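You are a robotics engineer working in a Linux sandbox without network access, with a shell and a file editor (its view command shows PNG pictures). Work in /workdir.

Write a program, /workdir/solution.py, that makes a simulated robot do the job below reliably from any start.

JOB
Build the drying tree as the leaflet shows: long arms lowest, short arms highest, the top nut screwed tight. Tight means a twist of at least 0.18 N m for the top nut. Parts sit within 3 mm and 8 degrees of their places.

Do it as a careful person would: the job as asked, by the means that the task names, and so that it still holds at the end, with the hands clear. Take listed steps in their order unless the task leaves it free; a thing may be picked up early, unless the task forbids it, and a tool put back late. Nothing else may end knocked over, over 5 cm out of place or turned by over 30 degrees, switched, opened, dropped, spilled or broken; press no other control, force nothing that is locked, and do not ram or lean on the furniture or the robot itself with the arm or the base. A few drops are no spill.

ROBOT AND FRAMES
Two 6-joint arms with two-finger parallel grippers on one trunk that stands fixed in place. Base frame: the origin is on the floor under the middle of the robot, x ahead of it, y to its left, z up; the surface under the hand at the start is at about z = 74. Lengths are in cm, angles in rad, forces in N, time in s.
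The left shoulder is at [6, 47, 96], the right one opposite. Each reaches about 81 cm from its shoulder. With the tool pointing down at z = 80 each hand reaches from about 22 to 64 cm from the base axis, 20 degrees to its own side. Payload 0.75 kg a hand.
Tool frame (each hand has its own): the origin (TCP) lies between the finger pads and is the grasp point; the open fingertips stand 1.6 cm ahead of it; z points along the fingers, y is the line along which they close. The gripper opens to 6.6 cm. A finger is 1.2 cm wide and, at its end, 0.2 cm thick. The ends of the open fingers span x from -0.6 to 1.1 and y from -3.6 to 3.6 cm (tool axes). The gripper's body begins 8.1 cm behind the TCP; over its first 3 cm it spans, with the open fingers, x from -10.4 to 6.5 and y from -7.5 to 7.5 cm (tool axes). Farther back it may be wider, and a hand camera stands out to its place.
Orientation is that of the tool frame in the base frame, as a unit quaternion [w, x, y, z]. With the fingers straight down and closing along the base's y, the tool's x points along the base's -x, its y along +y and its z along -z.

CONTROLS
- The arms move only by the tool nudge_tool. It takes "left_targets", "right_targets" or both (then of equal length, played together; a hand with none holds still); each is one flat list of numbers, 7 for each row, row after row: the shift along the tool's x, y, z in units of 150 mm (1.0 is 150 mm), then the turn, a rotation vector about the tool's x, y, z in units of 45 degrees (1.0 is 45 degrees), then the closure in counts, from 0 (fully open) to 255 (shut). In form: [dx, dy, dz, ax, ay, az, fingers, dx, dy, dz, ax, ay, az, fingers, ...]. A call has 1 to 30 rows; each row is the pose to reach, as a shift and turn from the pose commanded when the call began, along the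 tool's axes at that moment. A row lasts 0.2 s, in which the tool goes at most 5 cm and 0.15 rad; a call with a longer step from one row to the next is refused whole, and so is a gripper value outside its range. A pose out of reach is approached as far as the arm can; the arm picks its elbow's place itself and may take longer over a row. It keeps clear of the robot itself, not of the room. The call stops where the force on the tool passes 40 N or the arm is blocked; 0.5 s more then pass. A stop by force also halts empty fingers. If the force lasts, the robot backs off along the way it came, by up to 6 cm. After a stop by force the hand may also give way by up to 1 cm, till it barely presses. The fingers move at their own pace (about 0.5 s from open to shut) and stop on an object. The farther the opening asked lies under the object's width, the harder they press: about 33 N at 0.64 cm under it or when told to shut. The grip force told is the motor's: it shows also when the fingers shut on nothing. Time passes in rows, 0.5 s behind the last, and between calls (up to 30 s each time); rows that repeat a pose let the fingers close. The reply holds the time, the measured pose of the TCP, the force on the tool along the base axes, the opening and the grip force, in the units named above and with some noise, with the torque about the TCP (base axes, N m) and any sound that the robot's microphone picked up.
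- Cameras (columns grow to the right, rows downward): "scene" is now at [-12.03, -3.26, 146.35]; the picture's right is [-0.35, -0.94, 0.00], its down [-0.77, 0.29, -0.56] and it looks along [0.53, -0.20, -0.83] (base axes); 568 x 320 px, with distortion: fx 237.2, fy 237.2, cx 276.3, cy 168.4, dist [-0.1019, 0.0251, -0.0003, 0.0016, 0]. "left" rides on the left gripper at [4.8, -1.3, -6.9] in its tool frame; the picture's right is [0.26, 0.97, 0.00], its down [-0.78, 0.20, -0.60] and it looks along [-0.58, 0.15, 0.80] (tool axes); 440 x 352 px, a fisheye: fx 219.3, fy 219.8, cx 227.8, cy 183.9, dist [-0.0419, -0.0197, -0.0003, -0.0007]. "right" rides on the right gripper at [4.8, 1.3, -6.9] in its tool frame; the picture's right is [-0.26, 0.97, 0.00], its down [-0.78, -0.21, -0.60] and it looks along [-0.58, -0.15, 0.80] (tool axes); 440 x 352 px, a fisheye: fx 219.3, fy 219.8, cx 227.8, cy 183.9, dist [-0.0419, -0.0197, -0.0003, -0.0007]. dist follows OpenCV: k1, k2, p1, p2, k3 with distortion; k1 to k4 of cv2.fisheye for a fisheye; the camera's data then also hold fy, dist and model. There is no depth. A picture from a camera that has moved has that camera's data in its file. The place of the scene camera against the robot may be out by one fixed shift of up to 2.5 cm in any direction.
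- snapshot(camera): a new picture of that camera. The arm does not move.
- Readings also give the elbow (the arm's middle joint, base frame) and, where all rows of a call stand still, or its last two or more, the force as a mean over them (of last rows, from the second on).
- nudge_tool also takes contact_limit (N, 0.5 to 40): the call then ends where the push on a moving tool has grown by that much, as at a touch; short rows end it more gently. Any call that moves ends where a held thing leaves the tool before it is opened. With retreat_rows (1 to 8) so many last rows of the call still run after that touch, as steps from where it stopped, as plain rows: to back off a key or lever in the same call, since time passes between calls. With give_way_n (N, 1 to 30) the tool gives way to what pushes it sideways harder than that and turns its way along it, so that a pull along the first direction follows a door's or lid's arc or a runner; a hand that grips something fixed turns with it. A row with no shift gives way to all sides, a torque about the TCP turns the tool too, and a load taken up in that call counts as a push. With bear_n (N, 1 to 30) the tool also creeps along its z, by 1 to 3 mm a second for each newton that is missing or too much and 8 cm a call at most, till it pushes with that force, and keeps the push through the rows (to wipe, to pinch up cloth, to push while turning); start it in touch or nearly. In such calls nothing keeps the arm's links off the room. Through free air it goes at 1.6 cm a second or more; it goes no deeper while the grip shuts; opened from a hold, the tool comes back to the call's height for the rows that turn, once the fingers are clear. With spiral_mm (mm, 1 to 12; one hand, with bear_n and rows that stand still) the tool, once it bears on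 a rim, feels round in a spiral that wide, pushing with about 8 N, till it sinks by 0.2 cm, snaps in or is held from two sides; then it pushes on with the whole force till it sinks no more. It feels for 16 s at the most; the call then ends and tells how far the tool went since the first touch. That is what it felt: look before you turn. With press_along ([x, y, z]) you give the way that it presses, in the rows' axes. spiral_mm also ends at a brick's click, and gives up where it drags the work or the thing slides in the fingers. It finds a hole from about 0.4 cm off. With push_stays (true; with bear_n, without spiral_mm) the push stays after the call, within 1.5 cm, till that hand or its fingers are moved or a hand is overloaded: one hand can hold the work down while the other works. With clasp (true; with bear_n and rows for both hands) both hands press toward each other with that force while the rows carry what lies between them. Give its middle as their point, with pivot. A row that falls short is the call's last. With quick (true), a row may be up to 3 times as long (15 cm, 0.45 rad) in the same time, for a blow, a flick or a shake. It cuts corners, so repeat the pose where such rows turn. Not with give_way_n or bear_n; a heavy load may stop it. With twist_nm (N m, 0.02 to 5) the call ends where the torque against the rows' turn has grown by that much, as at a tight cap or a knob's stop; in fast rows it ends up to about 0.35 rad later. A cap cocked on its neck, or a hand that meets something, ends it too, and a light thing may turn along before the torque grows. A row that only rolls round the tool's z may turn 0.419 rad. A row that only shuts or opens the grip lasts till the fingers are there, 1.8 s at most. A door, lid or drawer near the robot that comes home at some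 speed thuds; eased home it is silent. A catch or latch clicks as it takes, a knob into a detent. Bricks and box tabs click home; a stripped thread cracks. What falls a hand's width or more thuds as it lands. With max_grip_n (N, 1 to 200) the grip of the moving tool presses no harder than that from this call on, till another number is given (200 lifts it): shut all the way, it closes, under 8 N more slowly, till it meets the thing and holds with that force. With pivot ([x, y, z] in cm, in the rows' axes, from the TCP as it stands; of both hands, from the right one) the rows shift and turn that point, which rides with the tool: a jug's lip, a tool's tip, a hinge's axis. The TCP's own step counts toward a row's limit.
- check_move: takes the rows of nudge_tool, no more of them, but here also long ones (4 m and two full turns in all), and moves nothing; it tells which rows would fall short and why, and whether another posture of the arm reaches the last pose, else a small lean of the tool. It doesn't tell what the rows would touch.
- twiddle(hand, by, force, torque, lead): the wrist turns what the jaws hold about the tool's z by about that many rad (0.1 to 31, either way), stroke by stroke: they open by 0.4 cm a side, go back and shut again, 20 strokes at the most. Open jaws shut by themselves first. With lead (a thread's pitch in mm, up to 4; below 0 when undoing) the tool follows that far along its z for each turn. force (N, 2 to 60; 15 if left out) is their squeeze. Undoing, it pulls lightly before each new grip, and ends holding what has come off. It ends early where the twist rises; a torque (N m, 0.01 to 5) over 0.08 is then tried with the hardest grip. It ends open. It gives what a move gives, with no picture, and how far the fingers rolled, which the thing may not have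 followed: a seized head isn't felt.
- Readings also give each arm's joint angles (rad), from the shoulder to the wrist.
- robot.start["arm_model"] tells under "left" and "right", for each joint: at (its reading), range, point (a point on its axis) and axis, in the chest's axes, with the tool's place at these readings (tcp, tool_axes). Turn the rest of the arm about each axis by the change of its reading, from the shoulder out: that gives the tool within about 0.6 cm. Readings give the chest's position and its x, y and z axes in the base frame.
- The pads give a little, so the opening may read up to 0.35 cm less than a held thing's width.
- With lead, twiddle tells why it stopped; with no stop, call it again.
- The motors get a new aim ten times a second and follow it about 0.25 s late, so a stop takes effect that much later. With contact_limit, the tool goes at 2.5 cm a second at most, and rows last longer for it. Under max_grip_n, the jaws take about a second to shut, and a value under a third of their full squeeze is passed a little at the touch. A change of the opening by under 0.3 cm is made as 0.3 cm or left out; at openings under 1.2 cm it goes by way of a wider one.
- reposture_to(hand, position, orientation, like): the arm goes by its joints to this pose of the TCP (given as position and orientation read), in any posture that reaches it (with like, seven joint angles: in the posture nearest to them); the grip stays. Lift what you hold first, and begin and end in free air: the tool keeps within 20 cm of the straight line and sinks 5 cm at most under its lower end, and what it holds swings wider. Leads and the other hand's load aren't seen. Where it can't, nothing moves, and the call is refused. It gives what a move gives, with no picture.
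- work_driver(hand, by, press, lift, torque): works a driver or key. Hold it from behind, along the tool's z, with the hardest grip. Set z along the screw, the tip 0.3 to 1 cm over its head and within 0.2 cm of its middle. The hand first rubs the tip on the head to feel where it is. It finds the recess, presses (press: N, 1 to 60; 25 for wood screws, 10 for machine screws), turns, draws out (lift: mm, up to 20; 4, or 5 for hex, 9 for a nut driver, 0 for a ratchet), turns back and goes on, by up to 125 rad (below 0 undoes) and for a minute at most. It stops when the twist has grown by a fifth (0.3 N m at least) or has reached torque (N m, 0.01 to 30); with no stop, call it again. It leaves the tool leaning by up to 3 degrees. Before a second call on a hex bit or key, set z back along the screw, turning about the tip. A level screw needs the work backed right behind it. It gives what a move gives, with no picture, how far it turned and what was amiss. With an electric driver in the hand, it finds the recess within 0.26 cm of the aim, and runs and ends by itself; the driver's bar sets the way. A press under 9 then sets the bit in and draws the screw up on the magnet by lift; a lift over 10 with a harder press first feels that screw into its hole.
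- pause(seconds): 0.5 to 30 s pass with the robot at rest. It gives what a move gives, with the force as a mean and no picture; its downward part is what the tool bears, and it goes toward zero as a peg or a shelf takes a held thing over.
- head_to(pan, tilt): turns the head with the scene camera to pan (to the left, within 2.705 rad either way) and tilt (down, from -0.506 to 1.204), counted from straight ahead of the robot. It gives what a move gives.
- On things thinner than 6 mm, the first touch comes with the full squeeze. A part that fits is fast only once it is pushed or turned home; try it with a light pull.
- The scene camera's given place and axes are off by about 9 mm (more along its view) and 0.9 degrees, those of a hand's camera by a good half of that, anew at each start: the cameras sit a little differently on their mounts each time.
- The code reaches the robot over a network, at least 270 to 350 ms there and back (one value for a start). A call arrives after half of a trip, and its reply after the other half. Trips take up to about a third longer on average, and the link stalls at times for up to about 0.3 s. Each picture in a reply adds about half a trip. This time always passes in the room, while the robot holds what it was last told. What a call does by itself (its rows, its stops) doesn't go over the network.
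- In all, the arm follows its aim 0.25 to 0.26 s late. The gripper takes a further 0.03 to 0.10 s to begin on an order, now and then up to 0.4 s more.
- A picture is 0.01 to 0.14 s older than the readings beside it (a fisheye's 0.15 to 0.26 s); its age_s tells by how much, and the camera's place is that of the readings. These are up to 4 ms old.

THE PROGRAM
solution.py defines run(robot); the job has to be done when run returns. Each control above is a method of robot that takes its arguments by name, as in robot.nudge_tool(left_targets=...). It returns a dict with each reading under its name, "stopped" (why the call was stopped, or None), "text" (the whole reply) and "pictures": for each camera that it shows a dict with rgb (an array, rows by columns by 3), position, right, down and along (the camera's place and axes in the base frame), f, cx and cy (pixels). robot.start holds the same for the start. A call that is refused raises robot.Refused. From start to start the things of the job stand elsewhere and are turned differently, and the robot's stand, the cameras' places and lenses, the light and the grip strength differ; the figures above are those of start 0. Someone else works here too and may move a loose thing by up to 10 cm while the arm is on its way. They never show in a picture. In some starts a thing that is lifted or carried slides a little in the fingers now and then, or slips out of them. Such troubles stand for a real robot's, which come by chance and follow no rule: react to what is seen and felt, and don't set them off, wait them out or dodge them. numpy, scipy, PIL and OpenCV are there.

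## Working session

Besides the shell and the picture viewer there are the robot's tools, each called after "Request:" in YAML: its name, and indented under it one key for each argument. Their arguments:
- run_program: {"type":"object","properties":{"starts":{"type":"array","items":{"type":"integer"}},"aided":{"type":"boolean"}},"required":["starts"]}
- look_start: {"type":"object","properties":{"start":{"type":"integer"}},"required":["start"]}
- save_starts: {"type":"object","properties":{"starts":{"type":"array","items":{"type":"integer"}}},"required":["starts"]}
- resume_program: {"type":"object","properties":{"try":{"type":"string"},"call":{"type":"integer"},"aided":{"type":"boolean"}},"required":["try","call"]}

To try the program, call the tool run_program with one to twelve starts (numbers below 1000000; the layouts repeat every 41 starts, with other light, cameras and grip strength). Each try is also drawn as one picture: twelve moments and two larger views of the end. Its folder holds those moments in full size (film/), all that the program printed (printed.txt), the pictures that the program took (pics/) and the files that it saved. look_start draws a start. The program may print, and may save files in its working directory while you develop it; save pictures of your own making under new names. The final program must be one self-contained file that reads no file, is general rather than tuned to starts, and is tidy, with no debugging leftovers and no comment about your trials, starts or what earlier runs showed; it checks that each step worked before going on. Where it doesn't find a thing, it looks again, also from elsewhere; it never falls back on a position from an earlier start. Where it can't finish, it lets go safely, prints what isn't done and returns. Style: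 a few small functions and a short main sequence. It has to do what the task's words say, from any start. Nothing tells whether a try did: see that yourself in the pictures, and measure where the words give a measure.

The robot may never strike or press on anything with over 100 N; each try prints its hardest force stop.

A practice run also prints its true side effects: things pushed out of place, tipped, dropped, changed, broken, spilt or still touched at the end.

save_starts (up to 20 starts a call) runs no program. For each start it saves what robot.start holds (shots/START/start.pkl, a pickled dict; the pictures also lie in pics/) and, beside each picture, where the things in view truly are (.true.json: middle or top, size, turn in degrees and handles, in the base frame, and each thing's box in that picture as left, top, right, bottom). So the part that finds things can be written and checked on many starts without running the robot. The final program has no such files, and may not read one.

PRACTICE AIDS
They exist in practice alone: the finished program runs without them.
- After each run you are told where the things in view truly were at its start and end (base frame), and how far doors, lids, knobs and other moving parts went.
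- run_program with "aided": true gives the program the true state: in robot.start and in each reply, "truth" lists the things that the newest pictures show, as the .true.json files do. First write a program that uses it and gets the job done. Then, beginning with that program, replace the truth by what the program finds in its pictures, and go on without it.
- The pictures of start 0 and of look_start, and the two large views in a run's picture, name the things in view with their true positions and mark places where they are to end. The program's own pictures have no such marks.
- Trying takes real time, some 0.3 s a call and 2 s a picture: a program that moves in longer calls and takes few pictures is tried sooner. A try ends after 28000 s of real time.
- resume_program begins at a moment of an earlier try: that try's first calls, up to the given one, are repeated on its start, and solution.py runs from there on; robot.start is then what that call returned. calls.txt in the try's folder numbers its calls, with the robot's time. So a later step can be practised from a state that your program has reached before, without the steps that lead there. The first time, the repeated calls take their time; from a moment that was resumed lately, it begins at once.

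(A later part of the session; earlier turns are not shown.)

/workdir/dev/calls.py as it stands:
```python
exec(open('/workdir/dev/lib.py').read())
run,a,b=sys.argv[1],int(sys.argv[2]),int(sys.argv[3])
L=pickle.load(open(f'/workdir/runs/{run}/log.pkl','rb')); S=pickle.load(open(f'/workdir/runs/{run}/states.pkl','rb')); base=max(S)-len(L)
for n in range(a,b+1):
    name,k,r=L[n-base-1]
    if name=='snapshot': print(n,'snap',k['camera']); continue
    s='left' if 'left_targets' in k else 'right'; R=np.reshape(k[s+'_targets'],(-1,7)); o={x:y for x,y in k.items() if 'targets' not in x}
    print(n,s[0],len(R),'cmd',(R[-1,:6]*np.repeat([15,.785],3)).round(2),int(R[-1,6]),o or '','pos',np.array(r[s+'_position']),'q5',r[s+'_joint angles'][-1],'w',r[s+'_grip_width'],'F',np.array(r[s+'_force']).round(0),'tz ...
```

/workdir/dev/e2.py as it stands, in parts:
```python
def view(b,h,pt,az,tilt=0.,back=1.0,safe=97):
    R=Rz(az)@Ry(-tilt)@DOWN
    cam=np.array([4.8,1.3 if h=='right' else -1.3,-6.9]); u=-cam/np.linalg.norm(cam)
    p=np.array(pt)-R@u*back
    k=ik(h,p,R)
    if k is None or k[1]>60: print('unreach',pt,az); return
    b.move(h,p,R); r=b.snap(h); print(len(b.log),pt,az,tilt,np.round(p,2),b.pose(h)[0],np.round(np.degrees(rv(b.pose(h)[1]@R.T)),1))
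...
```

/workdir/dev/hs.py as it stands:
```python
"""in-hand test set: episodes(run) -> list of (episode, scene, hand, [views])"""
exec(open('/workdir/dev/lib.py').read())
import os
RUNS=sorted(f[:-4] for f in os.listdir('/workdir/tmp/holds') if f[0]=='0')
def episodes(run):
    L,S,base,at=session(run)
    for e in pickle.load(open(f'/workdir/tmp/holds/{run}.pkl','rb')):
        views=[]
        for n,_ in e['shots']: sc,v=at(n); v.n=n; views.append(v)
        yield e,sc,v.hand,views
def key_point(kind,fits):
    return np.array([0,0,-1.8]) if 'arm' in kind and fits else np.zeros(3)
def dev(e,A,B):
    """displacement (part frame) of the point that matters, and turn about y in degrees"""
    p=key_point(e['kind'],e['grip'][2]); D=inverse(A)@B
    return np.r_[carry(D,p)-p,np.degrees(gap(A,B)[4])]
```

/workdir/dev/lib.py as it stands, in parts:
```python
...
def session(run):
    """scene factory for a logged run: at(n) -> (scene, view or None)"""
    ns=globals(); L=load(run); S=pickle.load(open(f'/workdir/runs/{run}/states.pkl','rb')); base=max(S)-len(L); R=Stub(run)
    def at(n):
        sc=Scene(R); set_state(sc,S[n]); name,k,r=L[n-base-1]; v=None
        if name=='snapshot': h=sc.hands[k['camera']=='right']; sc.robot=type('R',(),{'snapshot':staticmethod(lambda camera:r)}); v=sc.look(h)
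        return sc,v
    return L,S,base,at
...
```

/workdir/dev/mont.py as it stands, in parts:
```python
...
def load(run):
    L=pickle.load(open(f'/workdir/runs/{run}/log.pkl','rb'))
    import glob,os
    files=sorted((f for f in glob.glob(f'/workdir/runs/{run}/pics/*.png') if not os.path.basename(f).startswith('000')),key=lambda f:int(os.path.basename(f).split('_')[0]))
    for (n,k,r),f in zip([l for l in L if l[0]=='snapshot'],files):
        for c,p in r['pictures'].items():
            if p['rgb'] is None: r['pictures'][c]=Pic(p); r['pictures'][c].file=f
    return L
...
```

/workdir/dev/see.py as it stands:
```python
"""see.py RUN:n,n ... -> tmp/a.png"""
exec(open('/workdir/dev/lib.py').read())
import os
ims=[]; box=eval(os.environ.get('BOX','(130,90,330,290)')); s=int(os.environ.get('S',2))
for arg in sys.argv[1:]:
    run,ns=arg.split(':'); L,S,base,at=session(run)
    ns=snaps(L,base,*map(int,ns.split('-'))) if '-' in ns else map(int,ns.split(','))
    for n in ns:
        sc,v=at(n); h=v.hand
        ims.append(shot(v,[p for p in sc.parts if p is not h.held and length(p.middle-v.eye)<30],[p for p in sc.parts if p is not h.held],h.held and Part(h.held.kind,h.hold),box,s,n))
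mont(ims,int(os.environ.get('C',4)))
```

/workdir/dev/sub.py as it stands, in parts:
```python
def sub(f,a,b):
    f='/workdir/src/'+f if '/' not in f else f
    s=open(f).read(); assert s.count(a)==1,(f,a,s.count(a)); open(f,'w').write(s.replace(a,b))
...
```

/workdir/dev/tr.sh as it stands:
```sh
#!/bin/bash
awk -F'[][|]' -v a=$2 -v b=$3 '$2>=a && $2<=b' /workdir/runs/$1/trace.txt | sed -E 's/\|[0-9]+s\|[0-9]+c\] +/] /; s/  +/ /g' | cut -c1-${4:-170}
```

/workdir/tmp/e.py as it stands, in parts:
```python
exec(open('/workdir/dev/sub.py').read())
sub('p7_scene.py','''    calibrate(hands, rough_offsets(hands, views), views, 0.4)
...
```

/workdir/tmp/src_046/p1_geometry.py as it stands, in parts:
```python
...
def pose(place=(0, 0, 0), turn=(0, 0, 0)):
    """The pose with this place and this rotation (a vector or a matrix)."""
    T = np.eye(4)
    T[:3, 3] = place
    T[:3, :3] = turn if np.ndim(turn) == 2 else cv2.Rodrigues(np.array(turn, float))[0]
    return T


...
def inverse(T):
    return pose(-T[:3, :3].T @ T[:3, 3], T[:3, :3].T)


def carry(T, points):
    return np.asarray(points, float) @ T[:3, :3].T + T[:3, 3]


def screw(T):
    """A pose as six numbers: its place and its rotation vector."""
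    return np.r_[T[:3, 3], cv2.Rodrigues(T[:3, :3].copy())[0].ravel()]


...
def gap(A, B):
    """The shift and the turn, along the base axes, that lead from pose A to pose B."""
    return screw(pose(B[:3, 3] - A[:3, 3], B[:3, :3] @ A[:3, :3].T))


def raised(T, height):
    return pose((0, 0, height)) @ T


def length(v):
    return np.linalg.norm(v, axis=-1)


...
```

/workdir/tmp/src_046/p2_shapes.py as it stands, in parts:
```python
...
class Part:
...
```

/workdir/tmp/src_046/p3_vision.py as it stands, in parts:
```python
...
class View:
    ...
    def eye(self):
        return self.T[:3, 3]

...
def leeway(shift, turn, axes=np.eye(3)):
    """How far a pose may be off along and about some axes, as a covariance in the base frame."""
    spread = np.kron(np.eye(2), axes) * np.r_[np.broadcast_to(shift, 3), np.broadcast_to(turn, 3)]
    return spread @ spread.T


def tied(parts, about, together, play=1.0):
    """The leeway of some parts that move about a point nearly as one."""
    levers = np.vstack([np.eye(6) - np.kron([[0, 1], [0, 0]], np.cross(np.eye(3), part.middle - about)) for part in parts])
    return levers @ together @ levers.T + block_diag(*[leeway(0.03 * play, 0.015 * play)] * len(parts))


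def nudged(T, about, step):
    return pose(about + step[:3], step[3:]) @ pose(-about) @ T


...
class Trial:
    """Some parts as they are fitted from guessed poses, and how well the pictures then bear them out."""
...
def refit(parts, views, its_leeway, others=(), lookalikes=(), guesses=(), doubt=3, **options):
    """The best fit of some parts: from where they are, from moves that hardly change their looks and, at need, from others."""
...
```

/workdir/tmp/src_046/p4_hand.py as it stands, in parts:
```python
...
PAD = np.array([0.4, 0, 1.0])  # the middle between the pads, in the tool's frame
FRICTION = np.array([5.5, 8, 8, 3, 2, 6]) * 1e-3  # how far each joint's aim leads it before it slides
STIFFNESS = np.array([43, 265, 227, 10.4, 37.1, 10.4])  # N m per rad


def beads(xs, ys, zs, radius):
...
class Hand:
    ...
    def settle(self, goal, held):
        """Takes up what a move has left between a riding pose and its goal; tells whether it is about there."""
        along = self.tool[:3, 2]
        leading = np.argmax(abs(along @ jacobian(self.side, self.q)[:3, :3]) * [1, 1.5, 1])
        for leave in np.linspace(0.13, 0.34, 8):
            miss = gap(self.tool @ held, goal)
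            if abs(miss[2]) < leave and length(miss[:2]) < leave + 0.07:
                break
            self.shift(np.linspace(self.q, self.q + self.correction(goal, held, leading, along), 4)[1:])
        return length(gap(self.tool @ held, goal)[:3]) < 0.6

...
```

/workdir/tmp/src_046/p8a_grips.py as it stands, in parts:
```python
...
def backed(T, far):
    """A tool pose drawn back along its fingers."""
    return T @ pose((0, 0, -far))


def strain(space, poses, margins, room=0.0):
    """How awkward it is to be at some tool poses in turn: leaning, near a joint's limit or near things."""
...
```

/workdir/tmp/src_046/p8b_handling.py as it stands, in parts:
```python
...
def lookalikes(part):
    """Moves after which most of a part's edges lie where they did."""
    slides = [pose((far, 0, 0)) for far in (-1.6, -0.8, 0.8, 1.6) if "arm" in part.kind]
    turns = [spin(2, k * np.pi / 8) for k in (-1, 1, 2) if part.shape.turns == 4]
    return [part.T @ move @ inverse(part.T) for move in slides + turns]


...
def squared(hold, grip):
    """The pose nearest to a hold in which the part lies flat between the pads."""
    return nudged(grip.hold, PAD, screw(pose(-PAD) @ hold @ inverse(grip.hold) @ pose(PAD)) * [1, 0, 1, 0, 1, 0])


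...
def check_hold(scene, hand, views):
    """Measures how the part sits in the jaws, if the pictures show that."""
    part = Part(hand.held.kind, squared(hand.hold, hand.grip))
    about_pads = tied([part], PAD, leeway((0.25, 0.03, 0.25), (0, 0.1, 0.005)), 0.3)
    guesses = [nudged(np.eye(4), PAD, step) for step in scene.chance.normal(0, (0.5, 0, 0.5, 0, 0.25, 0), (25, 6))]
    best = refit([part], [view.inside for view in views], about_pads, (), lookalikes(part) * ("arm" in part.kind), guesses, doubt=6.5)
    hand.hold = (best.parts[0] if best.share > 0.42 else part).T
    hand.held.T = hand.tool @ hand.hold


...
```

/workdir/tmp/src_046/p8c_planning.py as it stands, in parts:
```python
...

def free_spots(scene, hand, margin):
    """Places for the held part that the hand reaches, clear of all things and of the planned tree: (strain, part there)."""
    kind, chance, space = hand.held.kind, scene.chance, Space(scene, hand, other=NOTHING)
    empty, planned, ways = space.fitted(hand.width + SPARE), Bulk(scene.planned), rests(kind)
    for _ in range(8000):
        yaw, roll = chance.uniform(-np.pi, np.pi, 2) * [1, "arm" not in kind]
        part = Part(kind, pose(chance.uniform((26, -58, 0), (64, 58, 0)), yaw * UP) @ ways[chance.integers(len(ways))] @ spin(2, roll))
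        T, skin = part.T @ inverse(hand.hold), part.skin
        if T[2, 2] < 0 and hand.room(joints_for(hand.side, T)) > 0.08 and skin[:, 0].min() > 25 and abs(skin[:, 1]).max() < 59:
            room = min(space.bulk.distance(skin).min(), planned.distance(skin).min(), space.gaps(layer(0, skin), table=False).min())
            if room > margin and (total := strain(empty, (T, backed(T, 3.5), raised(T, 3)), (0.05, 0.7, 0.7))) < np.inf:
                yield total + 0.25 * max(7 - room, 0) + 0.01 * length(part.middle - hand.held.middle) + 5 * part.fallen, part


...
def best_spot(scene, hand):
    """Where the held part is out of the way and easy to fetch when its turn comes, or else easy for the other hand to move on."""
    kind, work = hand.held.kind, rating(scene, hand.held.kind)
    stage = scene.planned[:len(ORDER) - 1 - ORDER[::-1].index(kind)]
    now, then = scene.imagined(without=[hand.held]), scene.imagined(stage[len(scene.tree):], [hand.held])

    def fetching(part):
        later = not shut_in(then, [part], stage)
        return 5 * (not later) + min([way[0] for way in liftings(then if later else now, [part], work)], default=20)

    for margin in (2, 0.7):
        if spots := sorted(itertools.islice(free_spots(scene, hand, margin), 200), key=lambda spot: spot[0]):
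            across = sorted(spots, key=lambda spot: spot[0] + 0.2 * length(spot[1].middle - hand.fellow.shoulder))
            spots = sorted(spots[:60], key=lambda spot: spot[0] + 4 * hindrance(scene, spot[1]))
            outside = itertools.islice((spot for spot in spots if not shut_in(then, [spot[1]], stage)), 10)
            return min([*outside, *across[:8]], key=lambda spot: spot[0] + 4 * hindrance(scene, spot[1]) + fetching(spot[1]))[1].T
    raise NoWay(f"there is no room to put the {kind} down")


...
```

View /workdir/tmp/a.png

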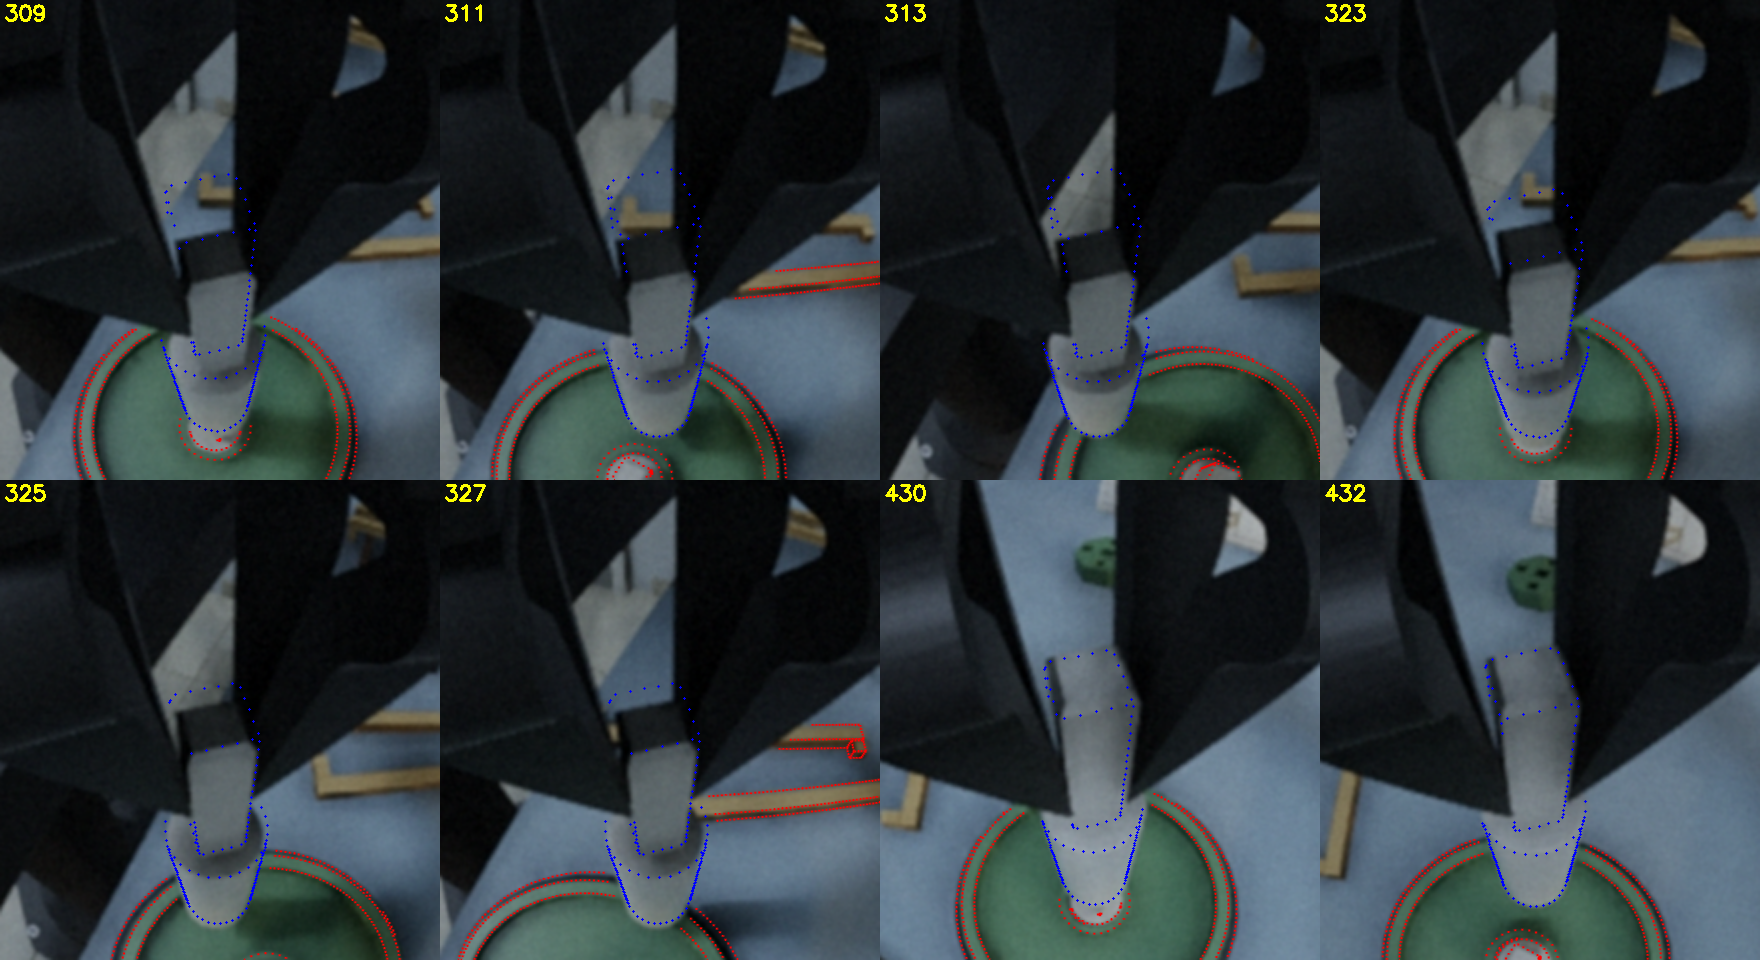

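```bash
cd /workdir && cat dev/holds.py tmp/h1.py tmp/hsum.py; cat > tmp/q3.py <<'E'
exec(open('/workdir/dev/lib.py').read())
L,S,base,at=session('046_start273')
for ns in ([309],[309,311,313],[323],[323,325,327],[430],[430,432,434]):
    sc,v=at(ns[0]); h=v.hand; views=[at(n)[1].inside for n in ns]
    part = Part(h.held.kind, squared(h.hold, h.grip)); lw=tied([part], PAD, leeway((0.25, 0.03, 0.25), (0, 0.1, 0.005)), 0.3)
    print(ns,carry(inverse(part.T),PAD))
    for d,reach in ((0,4),(0,12),(0.5,9),(0.7,9),(1.0,9),(1.4,9),(2,9)):
        t=Trial([part],[pose((0,0,d))@part.T],views,lw,(),reach); print('  ',d,reach,round(t.merit,1),round(t.share,2),carry(inverse(t.parts[0].T),PAD),np.degrees(gap(part.T,t.parts[0].T)[3:]))
E
python3 tmp/q3.py
```

```text
"""collect all in-hand pictures into episodes -> tmp/holds/RUN.pkl"""
exec(open('/workdir/dev/lib.py').read())
import os
os.makedirs('/workdir/tmp/holds',exist_ok=True)
for run in sys.argv[1:]:
    L,S,base,at=session(run); eps=[]; cur={}
    for n in snaps(L,base,1,99999):
        st=S[n]; side=L[n-base-1][1]['camera']; k=side=='right'; d=st['hands'][k]
        if d['held'] is None: cur.pop(side,None); continue
        if side not in cur:
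            cur[side]=dict(run=run,side=side,kind=st['parts'][d['held']][0],grip=d['grip'],hold=d['hold'],shots=[]); eps.append(cur[side])
        cur[side]['shots'].append((n,d['hold']))
    pickle.dump(eps,open(f'/workdir/tmp/holds/{run}.pkl','wb')); print(run,len(eps),sum(len(e['shots']) for e in eps)); del L,S
exec(open('/workdir/dev/hs.py').read())
if len(sys.argv)>3: exec(open(sys.argv[3]).read())
out=[]
for run in RUNS[int(sys.argv[2])::2]:
    for e,sc,h,views in episodes(run):
        groups=[[v] for v in views]+([views[-3:]] if len(views)>=3 and views[-1].n-views[-3].n<9 else [])
        for g in groups:
            h.hold=e['hold']; t=time.process_time(); check_hold(sc,h,g)
            out.append((run,g[-1].n,len(g),e['kind'],e['grip'][2],dev(e,e['hold'],h.hold),h.hold,e['shots'][0][0],time.process_time()-t))
pickle.dump(out,open(f'/workdir/tmp/h_{sys.argv[1]}_{sys.argv[2]}.pkl','wb'))
import pickle,sys,numpy as np
np.set_printoptions(suppress=True,precision=2,linewidth=200)
for name in sys.argv[1:]:
    O=sum((pickle.load(open(f'/workdir/tmp/h_{name}_{k}.pkl','rb')) for k in (0,1)),[]); print('==',name,len(O),f'{sum(o[8] for o in O):.0f}s')
    for label,f in [('arm fit',lambda o:'arm' in o[3] and o[4]),('arm other',lambda o:'arm' in o[3] and not o[4])]+[(k,lambda o,k=k:o[3]==k) for k in ('dish','post','top post','hub','nut')]:
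        for n in (1,3):
            D=np.array([o[5] for o in O if f(o) and o[2]==n])
            if len(D): d=np.linalg.norm(D[:,:3],axis=1); print(f'{label:10s}{n} n={len(D):4d} pct50/90/max',np.percentile(d,[50,90,100]),'>.45:',(d>.45).sum(),'>.7:',(d>.7).sum(),'turn',np.percentile(abs(D[:,3]),[50,90,100]))
[309] [-0.03  0.    9.42]
   0 4 2.0 0.54 [0.08 0.03 9.24] [-0.13  0.94 -0.02]
   0 12 -2.7 0.22 [ 0.06 -0.    9.58] [-0.03  5.13 -0.03]
   0.5 9 4.6 0.4 [ 0.07  0.02 10.17] [-0.04  3.58  0.  ]
   0.7 9 7.4 0.4 [-0.01  0.01 10.33] [-0.04  4.   -0.  ]
   1.0 9 11.7 0.65 [ 0.05  0.01 10.57] [-0.03  0.98 -0.  ]
   1.4 9 11.5 0.61 [-0.06  0.01 10.82] [ 0.02  1.8  -0.01]
   2 9 10.6 0.59 [-0.19  0.02 11.07] [-0.04  2.6   0.01]
[309, 311, 313] [-0.03  0.    9.42]
   0 4 3.0 0.55 [0.09 0.05 9.22] [-0.26  0.95 -0.03]
   0 12 -0.9 0.45 [-0.31 -0.01  9.88] [ 0.14  2.76 -0.03]
   0.5 9 15.7 0.72 [ 0.19  0.02 10.24] [ 0.01 -0.45  0.  ]
   0.7 9 16.3 0.73 [ 0.17  0.02 10.28] [-0.01 -0.38 -0.  ]
   1.0 9 17.7 0.68 [ 0.06  0.01 10.81] [ 0.08 -0.31 -0.03]
   1.4 9 17.4 0.67 [ 0.04  0.02 10.86] [ 0.08 -0.18 -0.03]
   2 9 16.9 0.66 [-0.    0.02 10.93] [ 0.07  0.03 -0.03]
[323] [0.34 0.   9.35]
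   0 4 7.0 0.39 [ 0.33 -0.01  9.62] [-0.04  2.29  0.03]
   0 12 8.8 0.49 [ 0.32 -0.02  9.79] [0.01 1.46 0.01]
   0.5 9 13.9 0.48 [ 0.19 -0.02 10.1 ] [-0.03  2.73  0.02]
   0.7 9 13.2 0.55 [ 0.22 -0.01 10.35] [0.03 0.65 0.01]
   1.0 9 12.0 0.49 [ 0.14 -0.01 10.5 ] [0.04 1.5  0.02]
   1.4 9 13.1 0.49 [ 0.05 -0.   10.66] [-0.08  2.64  0.03]
   2 9 8.2 0.52 [ 0.38 -0.03 11.61] [-0.03  1.88  0.03]
[323, 325, 327] [0.34 0.   9.35]
   0 4 9.7 0.52 [ 0.29 -0.01  9.74] [-0.38  2.57  0.05]
   0 12 16.9 0.57 [ 0.1  -0.01 10.55] [-0.22  2.57 -0.01]
   0.5 9 16.8 0.57 [ 0.07 -0.   10.6 ] [-0.26  2.76  0.01]
   0.7 9 16.8 0.57 [ 0.06  0.   10.62] [-0.28  2.83  0.02]
   1.0 9 16.6 0.56 [ 0.05  0.   10.65] [-0.3   2.91  0.02]
   1.4 9 16.9 0.56 [ 0.02  0.01 10.7 ] [-0.33  3.06  0.03]
   2 9 6.0 0.54 [ 0.38 -0.04 11.61] [-0.01  0.76  0.04]
[430] [-0.   -0.19  9.46]
   0 4 14.4 0.72 [-0.02 -0.05  9.25] [-0.07 -0.11 -0.01]
   0 12 5.4 0.37 [-0.02 -0.1   9.4 ] [-0.13  4.38  0.04]
   0.5 9 4.5 0.37 [-0.03 -0.05  9.6 ] [-0.13  4.06  0.05]
   0.7 9 1.3 0.35 [-0.03 -0.2   9.85] [-0.14  4.85  0.04]
   1.0 9 2.0 0.34 [-0.01  0.01 10.53] [-0.05  2.65  0.  ]
   1.4 9 3.4 0.36 [-0.01  0.02 10.93] [-0.09  2.23  0.01]
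   2 9 1.5 0.37 [-0.01 -0.24 11.34] [-0.03  3.34  0.01]
[430, 432, 434] [-0.   -0.19  9.46]
   0 4 12.6 0.69 [-0.02 -0.02  9.2 ] [-0.07 -0.16 -0.01]
   0 12 12.9 0.7 [-0.02 -0.02  9.21] [-0.08 -0.15 -0.01]
   0.5 9 12.2 0.69 [-0.03 -0.05  9.27] [-0.12 -0.06 -0.01]
   0.7 9 9.8 0.66 [-0.03 -0.03  9.39] [-0.12 -0.29  0.01]
   1.0 9 3.9 0.61 [ 0.    0.06 10.35] [ 0.17 -1.48  0.03]
   1.4 9 3.4 0.56 [-0.    0.06 10.74] [ 0.13 -1.75  0.04]
   2 9 2.3 0.52 [-0.01  0.02 10.89] [ 0.06 -1.64  0.02]
```

```bash
cd /workdir && cat dev/hs.py dev/sub.py; ls tmp/holds | tr '\n' ' '; ls tmp/h_*; (python3 dev/holds.py $(cd runs; ls -d 046_* | head -5) > /dev/null &  python3 dev/holds.py $(cd runs; ls -d 046_* | tail -4) >/dev/null; wait)
```

```text
"""in-hand test set: episodes(run) -> list of (episode, scene, hand, [views])"""
exec(open('/workdir/dev/lib.py').read())
import os
RUNS=sorted(f[:-4] for f in os.listdir('/workdir/tmp/holds') if f[0]=='0')
def episodes(run):
    L,S,base,at=session(run)
    for e in pickle.load(open(f'/workdir/tmp/holds/{run}.pkl','rb')):
        views=[]
        for n,_ in e['shots']: sc,v=at(n); v.n=n; views.append(v)
        yield e,sc,v.hand,views
def key_point(kind,fits):
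    return np.array([0,0,-1.8]) if 'arm' in kind and fits else np.zeros(3)
def dev(e,A,B):
    """displacement (part frame) of the point that matters, and turn about y in degrees"""
    p=key_point(e['kind'],e['grip'][2]); D=inverse(A)@B
    return np.r_[carry(D,p)-p,np.degrees(gap(A,B)[4])]
def sub(f,a,b):
    f='/workdir/src/'+f if '/' not in f else f
    s=open(f).read(); assert s.count(a)==1,(f,a,s.count(a)); open(f,'w').write(s.replace(a,b))
def between(f,a,b,new):
    f='/workdir/src/'+f if '/' not in f else f
    s=open(f).read(); i=s.index(a); j=s.index(b,i+1) if b else len(s); open(f,'w').write(s[:i]+new+s[j:])
034_start11.pkl 034_start12.pkl 034_start13.pkl 034_start14.pkl 034_start15.pkl 034_start16.pkl 034_start17.pkl 034_start18.pkl 037_start19.pkl 037_start20.pkl 037_start21.pkl 037_start26.pkl 037_start27.pkl 037_start28.pkl 037_start37.pkl 037_start40.pkl tmp/h_old_0.pkl
tmp/h_old_1.pkl
tmp/h_v1_0.pkl
tmp/h_v1_1.pkl
tmp/h_v3_0.pkl
tmp/h_v3_1.pkl
```

```bash
cd /workdir && cat > tmp/h2.py <<'E'
exec(open('/workdir/dev/hs.py').read())
old=check_hold
def new(scene, hand, views):
    part = Part(hand.held.kind, squared(hand.hold, hand.grip))
    about_pads = tied([part], PAD, leeway((0.25, 0.03, 0.25), (0, 0.1, 0.005)), 0.3)
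    slides = lookalikes(part) if "arm" in part.kind else [pose(-far * part.T[:3, 2]) for far in (0.7, 1.4) if "post" in part.kind]
    guesses = [nudged(np.eye(4), PAD, step) for step in scene.chance.normal(0, (0.5, 0, 0.5, 0, 0.25, 0), (25, 6))]
    best = refit([part], [view.inside for view in views], about_pads, (), slides, guesses, doubt=6.5)
    hand.hold = (best.parts[0] if best.share > 0.42 else part).T
cnt=0
for run in RUNS[int(sys.argv[1])::2]:
    L,S,base,at=session(run)
    for e in pickle.load(open(f'/workdir/tmp/holds/{run}.pkl','rb')):
        if 'post' not in e['kind']: continue
        views=[]
        for n,_ in e['shots']: sc,v=at(n); v.n=n; views.append(v)
        h=v.hand
        for g in [[v] for v in views]+([views[-3:]] if len(views)>=3 and views[-1].n-views[-3].n<9 else []):
            r=[]
            for f in (old,new):
                h.hold=e['hold']; sc.chance=np.random.default_rng(0); f(sc,h,g); r.append(dev(e,e['hold'],h.hold))
            cnt+=1
            if length(r[0][:3]-r[1][:3])>.1 or length(r[1][:3])>.6: print(run,g[-1].n,len(g),e['kind'],*r)
print(cnt)
E
(python3 tmp/h2.py 0 > tmp/o0 & python3 tmp/h2.py 1 > tmp/o1; wait); cat tmp/o0 tmp/o1
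```

```text
046_start264 252 1 post [-0.02 -0.   -0.35 -0.41] [ 0.1  -0.02 -1.15  0.25]
046_start264 252 3 post [ 0.04 -0.03 -0.62 -0.  ] [ 0.04 -0.03 -0.62 -0.  ]
162
046_start273 309 1 post [-0.27 -0.01  0.18  0.94] [-0.31 -0.01 -1.4   1.8 ]
046_start273 311 1 post [-0.12 -0.01 -0.94 -0.26] [-0.04 -0.02 -1.45 -0.11]
046_start273 313 1 post [-0.12 -0.01 -0.9  -0.33] [-0.04 -0.02 -1.44 -0.12]
046_start273 323 1 post [-0.2  -0.   -0.74 -0.79] [-0.47  0.02 -1.3   2.28]
046_start273 325 1 post [-0.47  0.02 -1.1   1.77] [-0.48  0.02 -1.29  2.31]
046_start273 327 1 post [-0.72  0.03 -0.05  4.55] [-0.53  0.02 -1.09  2.08]
046_start273 364 1 post [-0.  0.  0.  0.] [-0.55 -0.01 -1.25  2.76]
046_start273 369 1 post [-0.67 -0.   -0.69  2.52] [-0.54 -0.02 -1.26  2.5 ]
046_start273 730 1 post [0.95 0.   0.08 4.54] [0.95 0.   0.08 4.54]
160
```

```bash
cd /workdir && dev/tr.sh 046_start264 236 275; dev/tr.sh 046_start273 722 790 200; BOX=120,60,340,300 S=2 C=3 python3 dev/see.py 046_start264:246-253 046_start273:729-735
```

```text
[237] near post [-0.02 -0. 0.07] [-0.1 -0.1 -0.8] share 0.76/3
[240] near post [ 0.01 -0. 0.01] [-0. -0.1 -0.1] share 0.75/4
[243] taken pad off [ 0.03 0. -0.05] turn [0. 0.1 0. ] w 1.09
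[248] hold share 0.65/1 pad [ 0.03 -0. 0.08] turn [ 0. 0.3 -0. ] w 1.09
[252] hold SLID share 0.76/3 pad [-0.07 0. 0.55] turn [ 0.1 -0.3 -0. ] w 1.09
[253] lined up right tilt 1 room 0.76
[253] base moved [-0.21 -0.04 0.11] [ 0.7 0.6 -0.2] tilt [ 0.6 -0.3] share 0.85/3
[257] thread True pecks 1 2,-1,-38 >3,1,-134
[263] slid [0.18 0.08 0.52] [ 0.1 -0.5 0. ] F [ 1.1 2.8 10. ]
[267] height left 0.09 share 0.86 views 1
[267] 4 hub
[267] take hub@48,-44,75 right tilt 0 w5.9 fit at [-0. 0. 1.2]
[272] near hub [ 0.13 0.04 -0.15] [ 1. -0.3 -0. ] share 0.83/1
[724] taken pad off [ 0.1 -0. 0.02] turn [ 0. -1.1 0. ] w 1.1
[730] hold share 0.45/1 pad [-0.2 -0.01 -0.05] turn [-0. 4.5 -0. ] w 1.1
[735] hold share 0.55/3 pad [-0.01 0. -0. ] turn [0. 0.1 0. ] w 1.1
[736] lined up right tilt 30 room 0.87
[736] base moved [ 0.32 -0.13 -0.04] [ 0.1 -0. -0.1] tilt [0.4 0. ] share 0.57/3
[765] thread False pecks 14 24,8,26 30,16,26 35,12,26 13,12,24 22,-2,26 32,20,24 -2,9,28 30,5,25 5,21,24 2,-24,24 40,14,23 -15,16,25 24,-18,27 22,30,25
[770] hold share 0.42/1 pad [-0.03 0. 0.02] turn [0. 0.1 0. ] w 1.1
[774] hold SLID share 0.44/3 pad [ 0.24 0.01 -0.06] turn [ 0. -4.8 0.1] w 1.1
[775] lined up right tilt 34 room 0.85
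[775] base moved [-0.03 -0.09 0.11] [-0.2 -0. 0.2] tilt [0.5 0.1] share 0.60/3
[778] thread True pecks 1 12,-10,-81 >23,-2,-137
[783] slid [-0.46 0.28 0.02] [ 0.7 1.1 -0.7] F [ 1.3 1.2 17. ]
[787] height left 0.39 share 0.65 views 1
```

View /workdir/tmp/a.png

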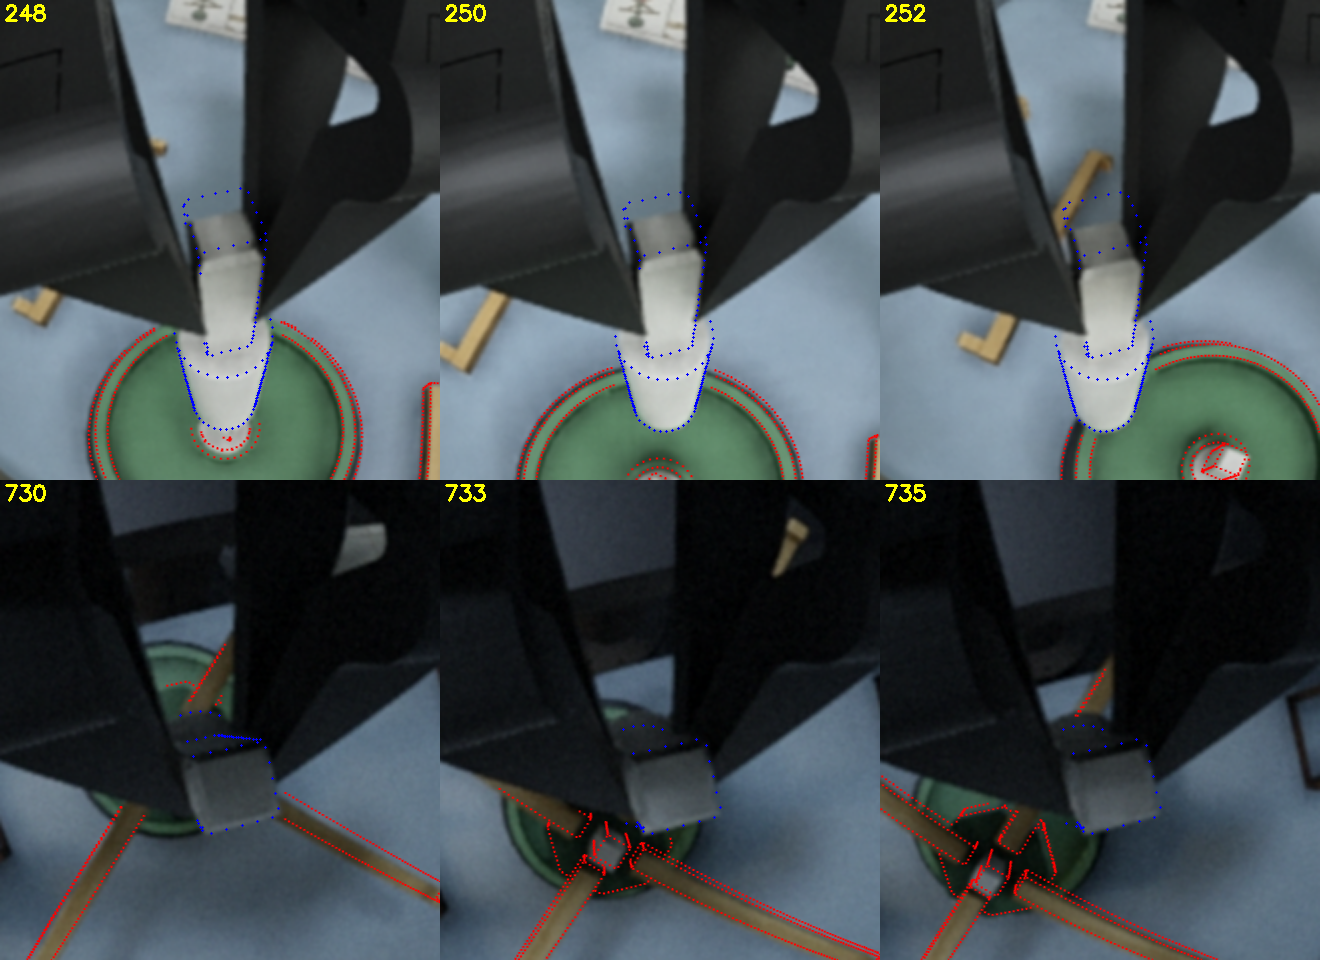

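```bash
cd /workdir && cat > tmp/ed.py <<'E'
exec(open('/workdir/dev/sub.py').read())
sub('p8b_handling.py','''    best = refit([part], [view.inside for view in views], about_pads, (), lookalikes(part) * ("arm" in part.kind), guesses, doubt=6.5)
''','''    slides = lookalikes(part) if "arm" in part.kind else [pose(-far * part.T[:3, 2]) for far in (0.7, 1.4) if "post" in part.kind]
    best = refit([part], [view.inside for view in views], about_pads, (), slides, guesses, doubt=6.5)
''')
sub('p4_hand.py','''        """Takes up what a move has left between a riding pose and its goal; tells whether it is about there."""''',
'''        """Takes up what is left between a riding pose and its goal, till it touches down; tells whether it is about there."""''')
sub('p4_hand.py','''            if abs(miss[2]) < leave and length(miss[:2]) < leave + 0.07:
''','''            if abs(miss[2]) < leave and length(miss[:2]) < leave + 0.07 or self.force[2] > TOUCH:
''')
sub('p4_hand.py','''STIFFNESS = np.array([43, 265, 227, 10.4, 37.1, 10.4])  # N m per rad
''','''STIFFNESS = np.array([43, 265, 227, 10.4, 37.1, 10.4])  # N m per rad
TOUCH = 13.0  # N; more upward force than the joints' friction feigns
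''')
sub('p8c_planning.py','''def free_spots(scene, hand, margin):
    """Places for the held part that the hand reaches, clear of all things and of the planned tree: (strain, part there)."""
''','''def free_spots(scene, hand, margin, drop):
    """Places for the held part that the hand reaches, clear of all things and of the planned tree: (strain, part there).

    The fingertips may meet the table first, so that the part has a small drop.
    """
''')
sub('p8c_planning.py','''strain(empty, (T, backed(T, 3.5), raised(T, 3)), (0.05, 0.7, 0.7))''','''strain(empty, (raised(T, drop), backed(T, 3.5), raised(T, 3)), (0.05, 0.7, 0.7))''')
sub('p8c_planning.py','''    for margin in (2, 0.7):
        if spots := sorted(itertools.islice(free_spots(scene, hand, margin), 200)''','''    for margin, drop in ((2, 0.2), (0.7, 0.3), (0.7, 1)):
        if spots := sorted(itertools.islice(free_spots(scene, hand, margin, drop), 200)''')
E
python3 tmp/ed.py && cat > tmp/q1.py <<'E'
exec(open('/workdir/dev/lib.py').read())
L,S,base,at=session('046_start222')
sc,v=at(468); h=sc.holder; t=time.time(); print(screw(best_spot(sc,h)),time.time()-t)
h.hold=pose((0,0,-.6))@h.hold; print(screw(best_spot(sc,h)),time.time()-t)
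E
python3 tmp/q1.py; python3 dev/thr.py 046; python3 dev/high.py 046; grep -h SLID runs/046_*/trace.txt | wc -l
```

```text
[47.4  40.11 74.6   1.36 -0.94 -0.94] 8.737889528274536
[47.99 38.83 74.6   1.34 -0.98 -0.98] 19.03290820121765
dish 18 false 0 [21. 52. 57. 58.]
     046_start248 [156|367s|89c]     thread True pecks 1 -16,38,-115 >-16,56,-203
     046_start210 [157|358s|93c]     thread True pecks 1 -30,8,-90 >-52,18,-171
     046_start224 [240|517s|109c]     thread True pecks 1 -42,16,-120 >-47,20,-188
post 30 false 3 [16. 26. 42. 44.]
     046_start273 [318|682s|112c]     thread False pecks 3 73,-68,125 73,-47,123 75,-48,125
     046_start248 [202|459s|93c]     thread True pecks 1 27,2,-78 >44,-5,-150
     046_start264 [1040|2144s|221c]     thread True pecks 1 11,2,-55 >32,26,-139
hub 38 false 1 [20. 33. 35. 38.]
     046_start222 [1246|2635s|289c]     thread False pecks 14 12,10,7 10,9,12 27,11,15 2,15,10 14,-9,4 14,15,9 -6,1,21 32,-0,22 12,27,19 10,1,45 38,28,36 -11,17,23 29,-4,28 37,42,27
     046_start264 [1093|2253s|226c]     thread True pecks 5 19,-12,-32 >-6,40,-24 30,-13,-27 42,-7,-26 17,3,-28 22,-16,-87 >34,-17,-124
     046_start250 [1009|2129s|241c]     thread True pecks 1 13,23,-31 >7,34,-138
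arm 109 false 1 [20. 43. 51. 61.]
     046_start224 [714|1440s|171c]     thread False pecks 3 33,-60,35 41,-77,258 52,-80,213
     046_start273 [1333|2800s|278c]     thread True pecks 1 -20,30,-57 >-28,54,-127
     046_start264 [1131|2328s|230c]     thread True pecks 1 -22,22,-116 >-41,43,-156
     046_start248 [1351|2844s|283c]     thread True pecks 1 -23,20,-85 >-45,34,-157
     046_start224 [1084|2228s|240c]     thread True pecks 1 -17,-4,-104 >-51,-4,-119
     046_start250 [1052|2218s|245c]     thread True pecks 1 -23,12,-108 >-45,18,-161
nut 9 false 0 [38. 69. 73. 75.]
     046_start264 [1398|2867s|276c]     thread True pecks 2 18,55,22 42,14,-45 >73,16,-50
     046_start224 [1302|2704s|286c]     thread True pecks 2 -24,64,4 -33,31,-62 >-48,48,-61
     046_start255 [1326|2696s|258c]     thread True pecks 2 -14,56,6 -38,22,-53 >-51,27,-58
18
```

```bash
cd /workdir && dev/tr.sh 046_start224 660 745 200; python3 dev/calls.py 046_start224 700 716; BOX=100,60,360,320 S=2 C=3 python3 dev/see.py 046_start224:694-724
```

```text
[660] taken pad off [ 0. 0. -0.07] turn [ 0. -1.3 0. ] w 1.09
[665] hold share 0.68/1 pad [-0.2 -0. 0.05] turn [-0. -0.7 0.1] w 1.09
[670] hold share 0.71/3 pad [-0.01 0.01 0.08] turn [-0. 0.4 0.1] w 1.09
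[671] lined up right tilt 23 room 0.46
[671] base moved [ 0.06 -0.73 -0.31] [ 1.3 -0. 0.2] tilt [0.7 1.6] share 0.81/3
[674] thread True pecks 1 3,3,-95 >13,-2,-177
[674] slid [ 0.13 -0.02 0.03] [-1.9 -3.5 -0.4] F [-3. -4.6 -0.4]
[678] height left -0.13 share 0.66 views 1
[678] 13 medium arm
[680] take medium arm@31,15,77 left tilt 24 w1.2 fit at [0.5 0. 0.8]
[684] near medium arm [ 0.03 -0.33 -0.11] [ 0.1 0.3 -0.1] share 0.85/1
[688] near medium arm [-0.05 0.01 0.16] [-0.1 0.6 0. ] share 0.75/3
[691] near medium arm [ 0.04 -0.02 0.01] [0.1 0.2 0. ] share 0.75/4
[694] taken pad off [-0.08 0. -0.01] turn [ 0. -1. 0.] w 1.09
[700] hold share 0.63/1 pad [-0.09 -0. 0.04] turn [ 0. 4.4 -0.1] w 1.09
[705] hold share 0.63/3 pad [-0.01 -0.01 0.1 ] turn [ 0. -0.4 -0.1] w 1.09
[707] lined up left tilt 20 room -0.11
[707] base moved [-0.36 0.32 0.24] [-1.9 0. -0.4] tilt [ 0.2 -0.2] share 0.76/3
[714] thread False pecks 3 33,-60,35 41,-77,258 52,-80,213
[716] hold share 0.64/1 pad [-0.02 0. 0.05] turn [-0. 0. 0.1] w 1.09
[720] hold share 0.65/1 pad [0.03 0.01 0.06] turn [-0. -1. -0.] w 1.09
[720] take medium arm@42,7,100(up 0.1) right tilt 48 w1.2 - at [ 5.5 -0. 0.3]
[725] near medium arm [0.09 0.07 0.73] [-0. 0.9 0.4] share 0.43/1
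[731] near medium arm [-0.56 -0.12 0.2 ] [0.1 0.8 0.4] share 0.44/3
[734] near medium arm [-0.02 0.02 0.01] [ 0.1 0. -0.1] share 0.46/4
[738] taken pad off [-0.05 -0. -0.03] turn [ 0. -2.8 -0. ] w 1.09
[743] handover True
[744] hold share 0.53/1 pad [ 0.13 -0.01 0.05] turn [-0.1 0.4 -0.2] w 1.09
700 snap left
701 l 3 cmd [-0.01  0.47 -1.73  0.    0.    0.02] 255  pos [ 27.3   -8.75 103.03] q5 -2.094 w 1.09 F [-1.  4. -1.] tz 0.07 
702 l 5 cmd [-4.15  2.12  3.69  0.02 -0.01  0.  ] 255  pos [ 24.87 -10.55  98.39] q5 -2.005 w 1.09 F [ 0.  3. -0.] tz -0.07 
703 snap left
704 l 8 cmd [-1.27 -7.46 -1.52 -0.02 -0.   -0.  ] 255  pos [24.05 -3.29 97.79] q5 -1.906 w 1.09 F [  2. -10.   1.] tz -0.04 
705 snap left
706 l 7 cmd [ 5.18  2.55 -0.14  0.03 -0.07  0.02] 255  pos [ 28.05  -6.37 101.08] q5 -2.108 w 1.09 F [-6. 13. -3.] tz 0.05 
707 l 7 cmd [-0.16  2.35  0.42  0.01  0.01 -0.  ] 255  pos [ 28.1   -8.43 100.62] q5 -2.142 w 1.09 F [-2.  7. -2.] tz 0.04 
708 l 4 cmd [ 0.2  -0.04  0.81 -0.   -0.01 -0.  ] 255  pos [27.92 -8.73 99.95] q5 -2.143 w 1.09 F [-1.  5. -1.] tz 0.04 
709 l 5 cmd [ 0.83  0.46 -1.7  -0.05  0.04 -0.02] 255  pos [ 28.32  -9.12 101.82] q5 -2.14 w 1.09 F [0. 4. 0.] tz -0.04 
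710 l 5 cmd [-1.18 -0.33  1.26  0.05 -0.03  0.03] 255  pos [ 28.08  -8.68 100.14] q5 -2.149 w 1.09 F [-0.  2. -1.] tz 0.05 
711 l 8 cmd [-0.12  0.42  2.09  0.01  0.   -0.01] 255  pos [ 28.08  -8.62 100.12] q5 -2.149 w 1.09 F [-2.  5. -1.] tz 0.04 
712 l 5 cmd [ 1.02 -0.17 -2.79 -0.04  0.02 -0.02] 255  pos [ 28.04  -8.4  102.33] q5 -2.155 w 1.09 F [ 0.  3. -2.] tz 0.02 
713 l 8 cmd [-0.99  0.06  2.54  0.04 -0.02  0.01] 255  pos [ 28.04  -8.4  102.34] q5 -2.155 w 1.09 F [-0.  2. -2.] tz 0.03 
714 l 8 cmd [-0.03 -0.   -0.17 -0.   -0.   -0.  ] 255  pos [ 27.95  -8.33 101.89] q5 -2.143 w 1.09 F [  4. -11.   2.] tz -0.08 
715 l 3 cmd [ 0.43 -0.94 -2.5  -0.02  0.01 -0.  ] 255  pos [ 27.6   -7.31 104.49] q5 -2.133 w 1.09 F [  5. -14.   3.] tz -0.02 
716 snap left
```

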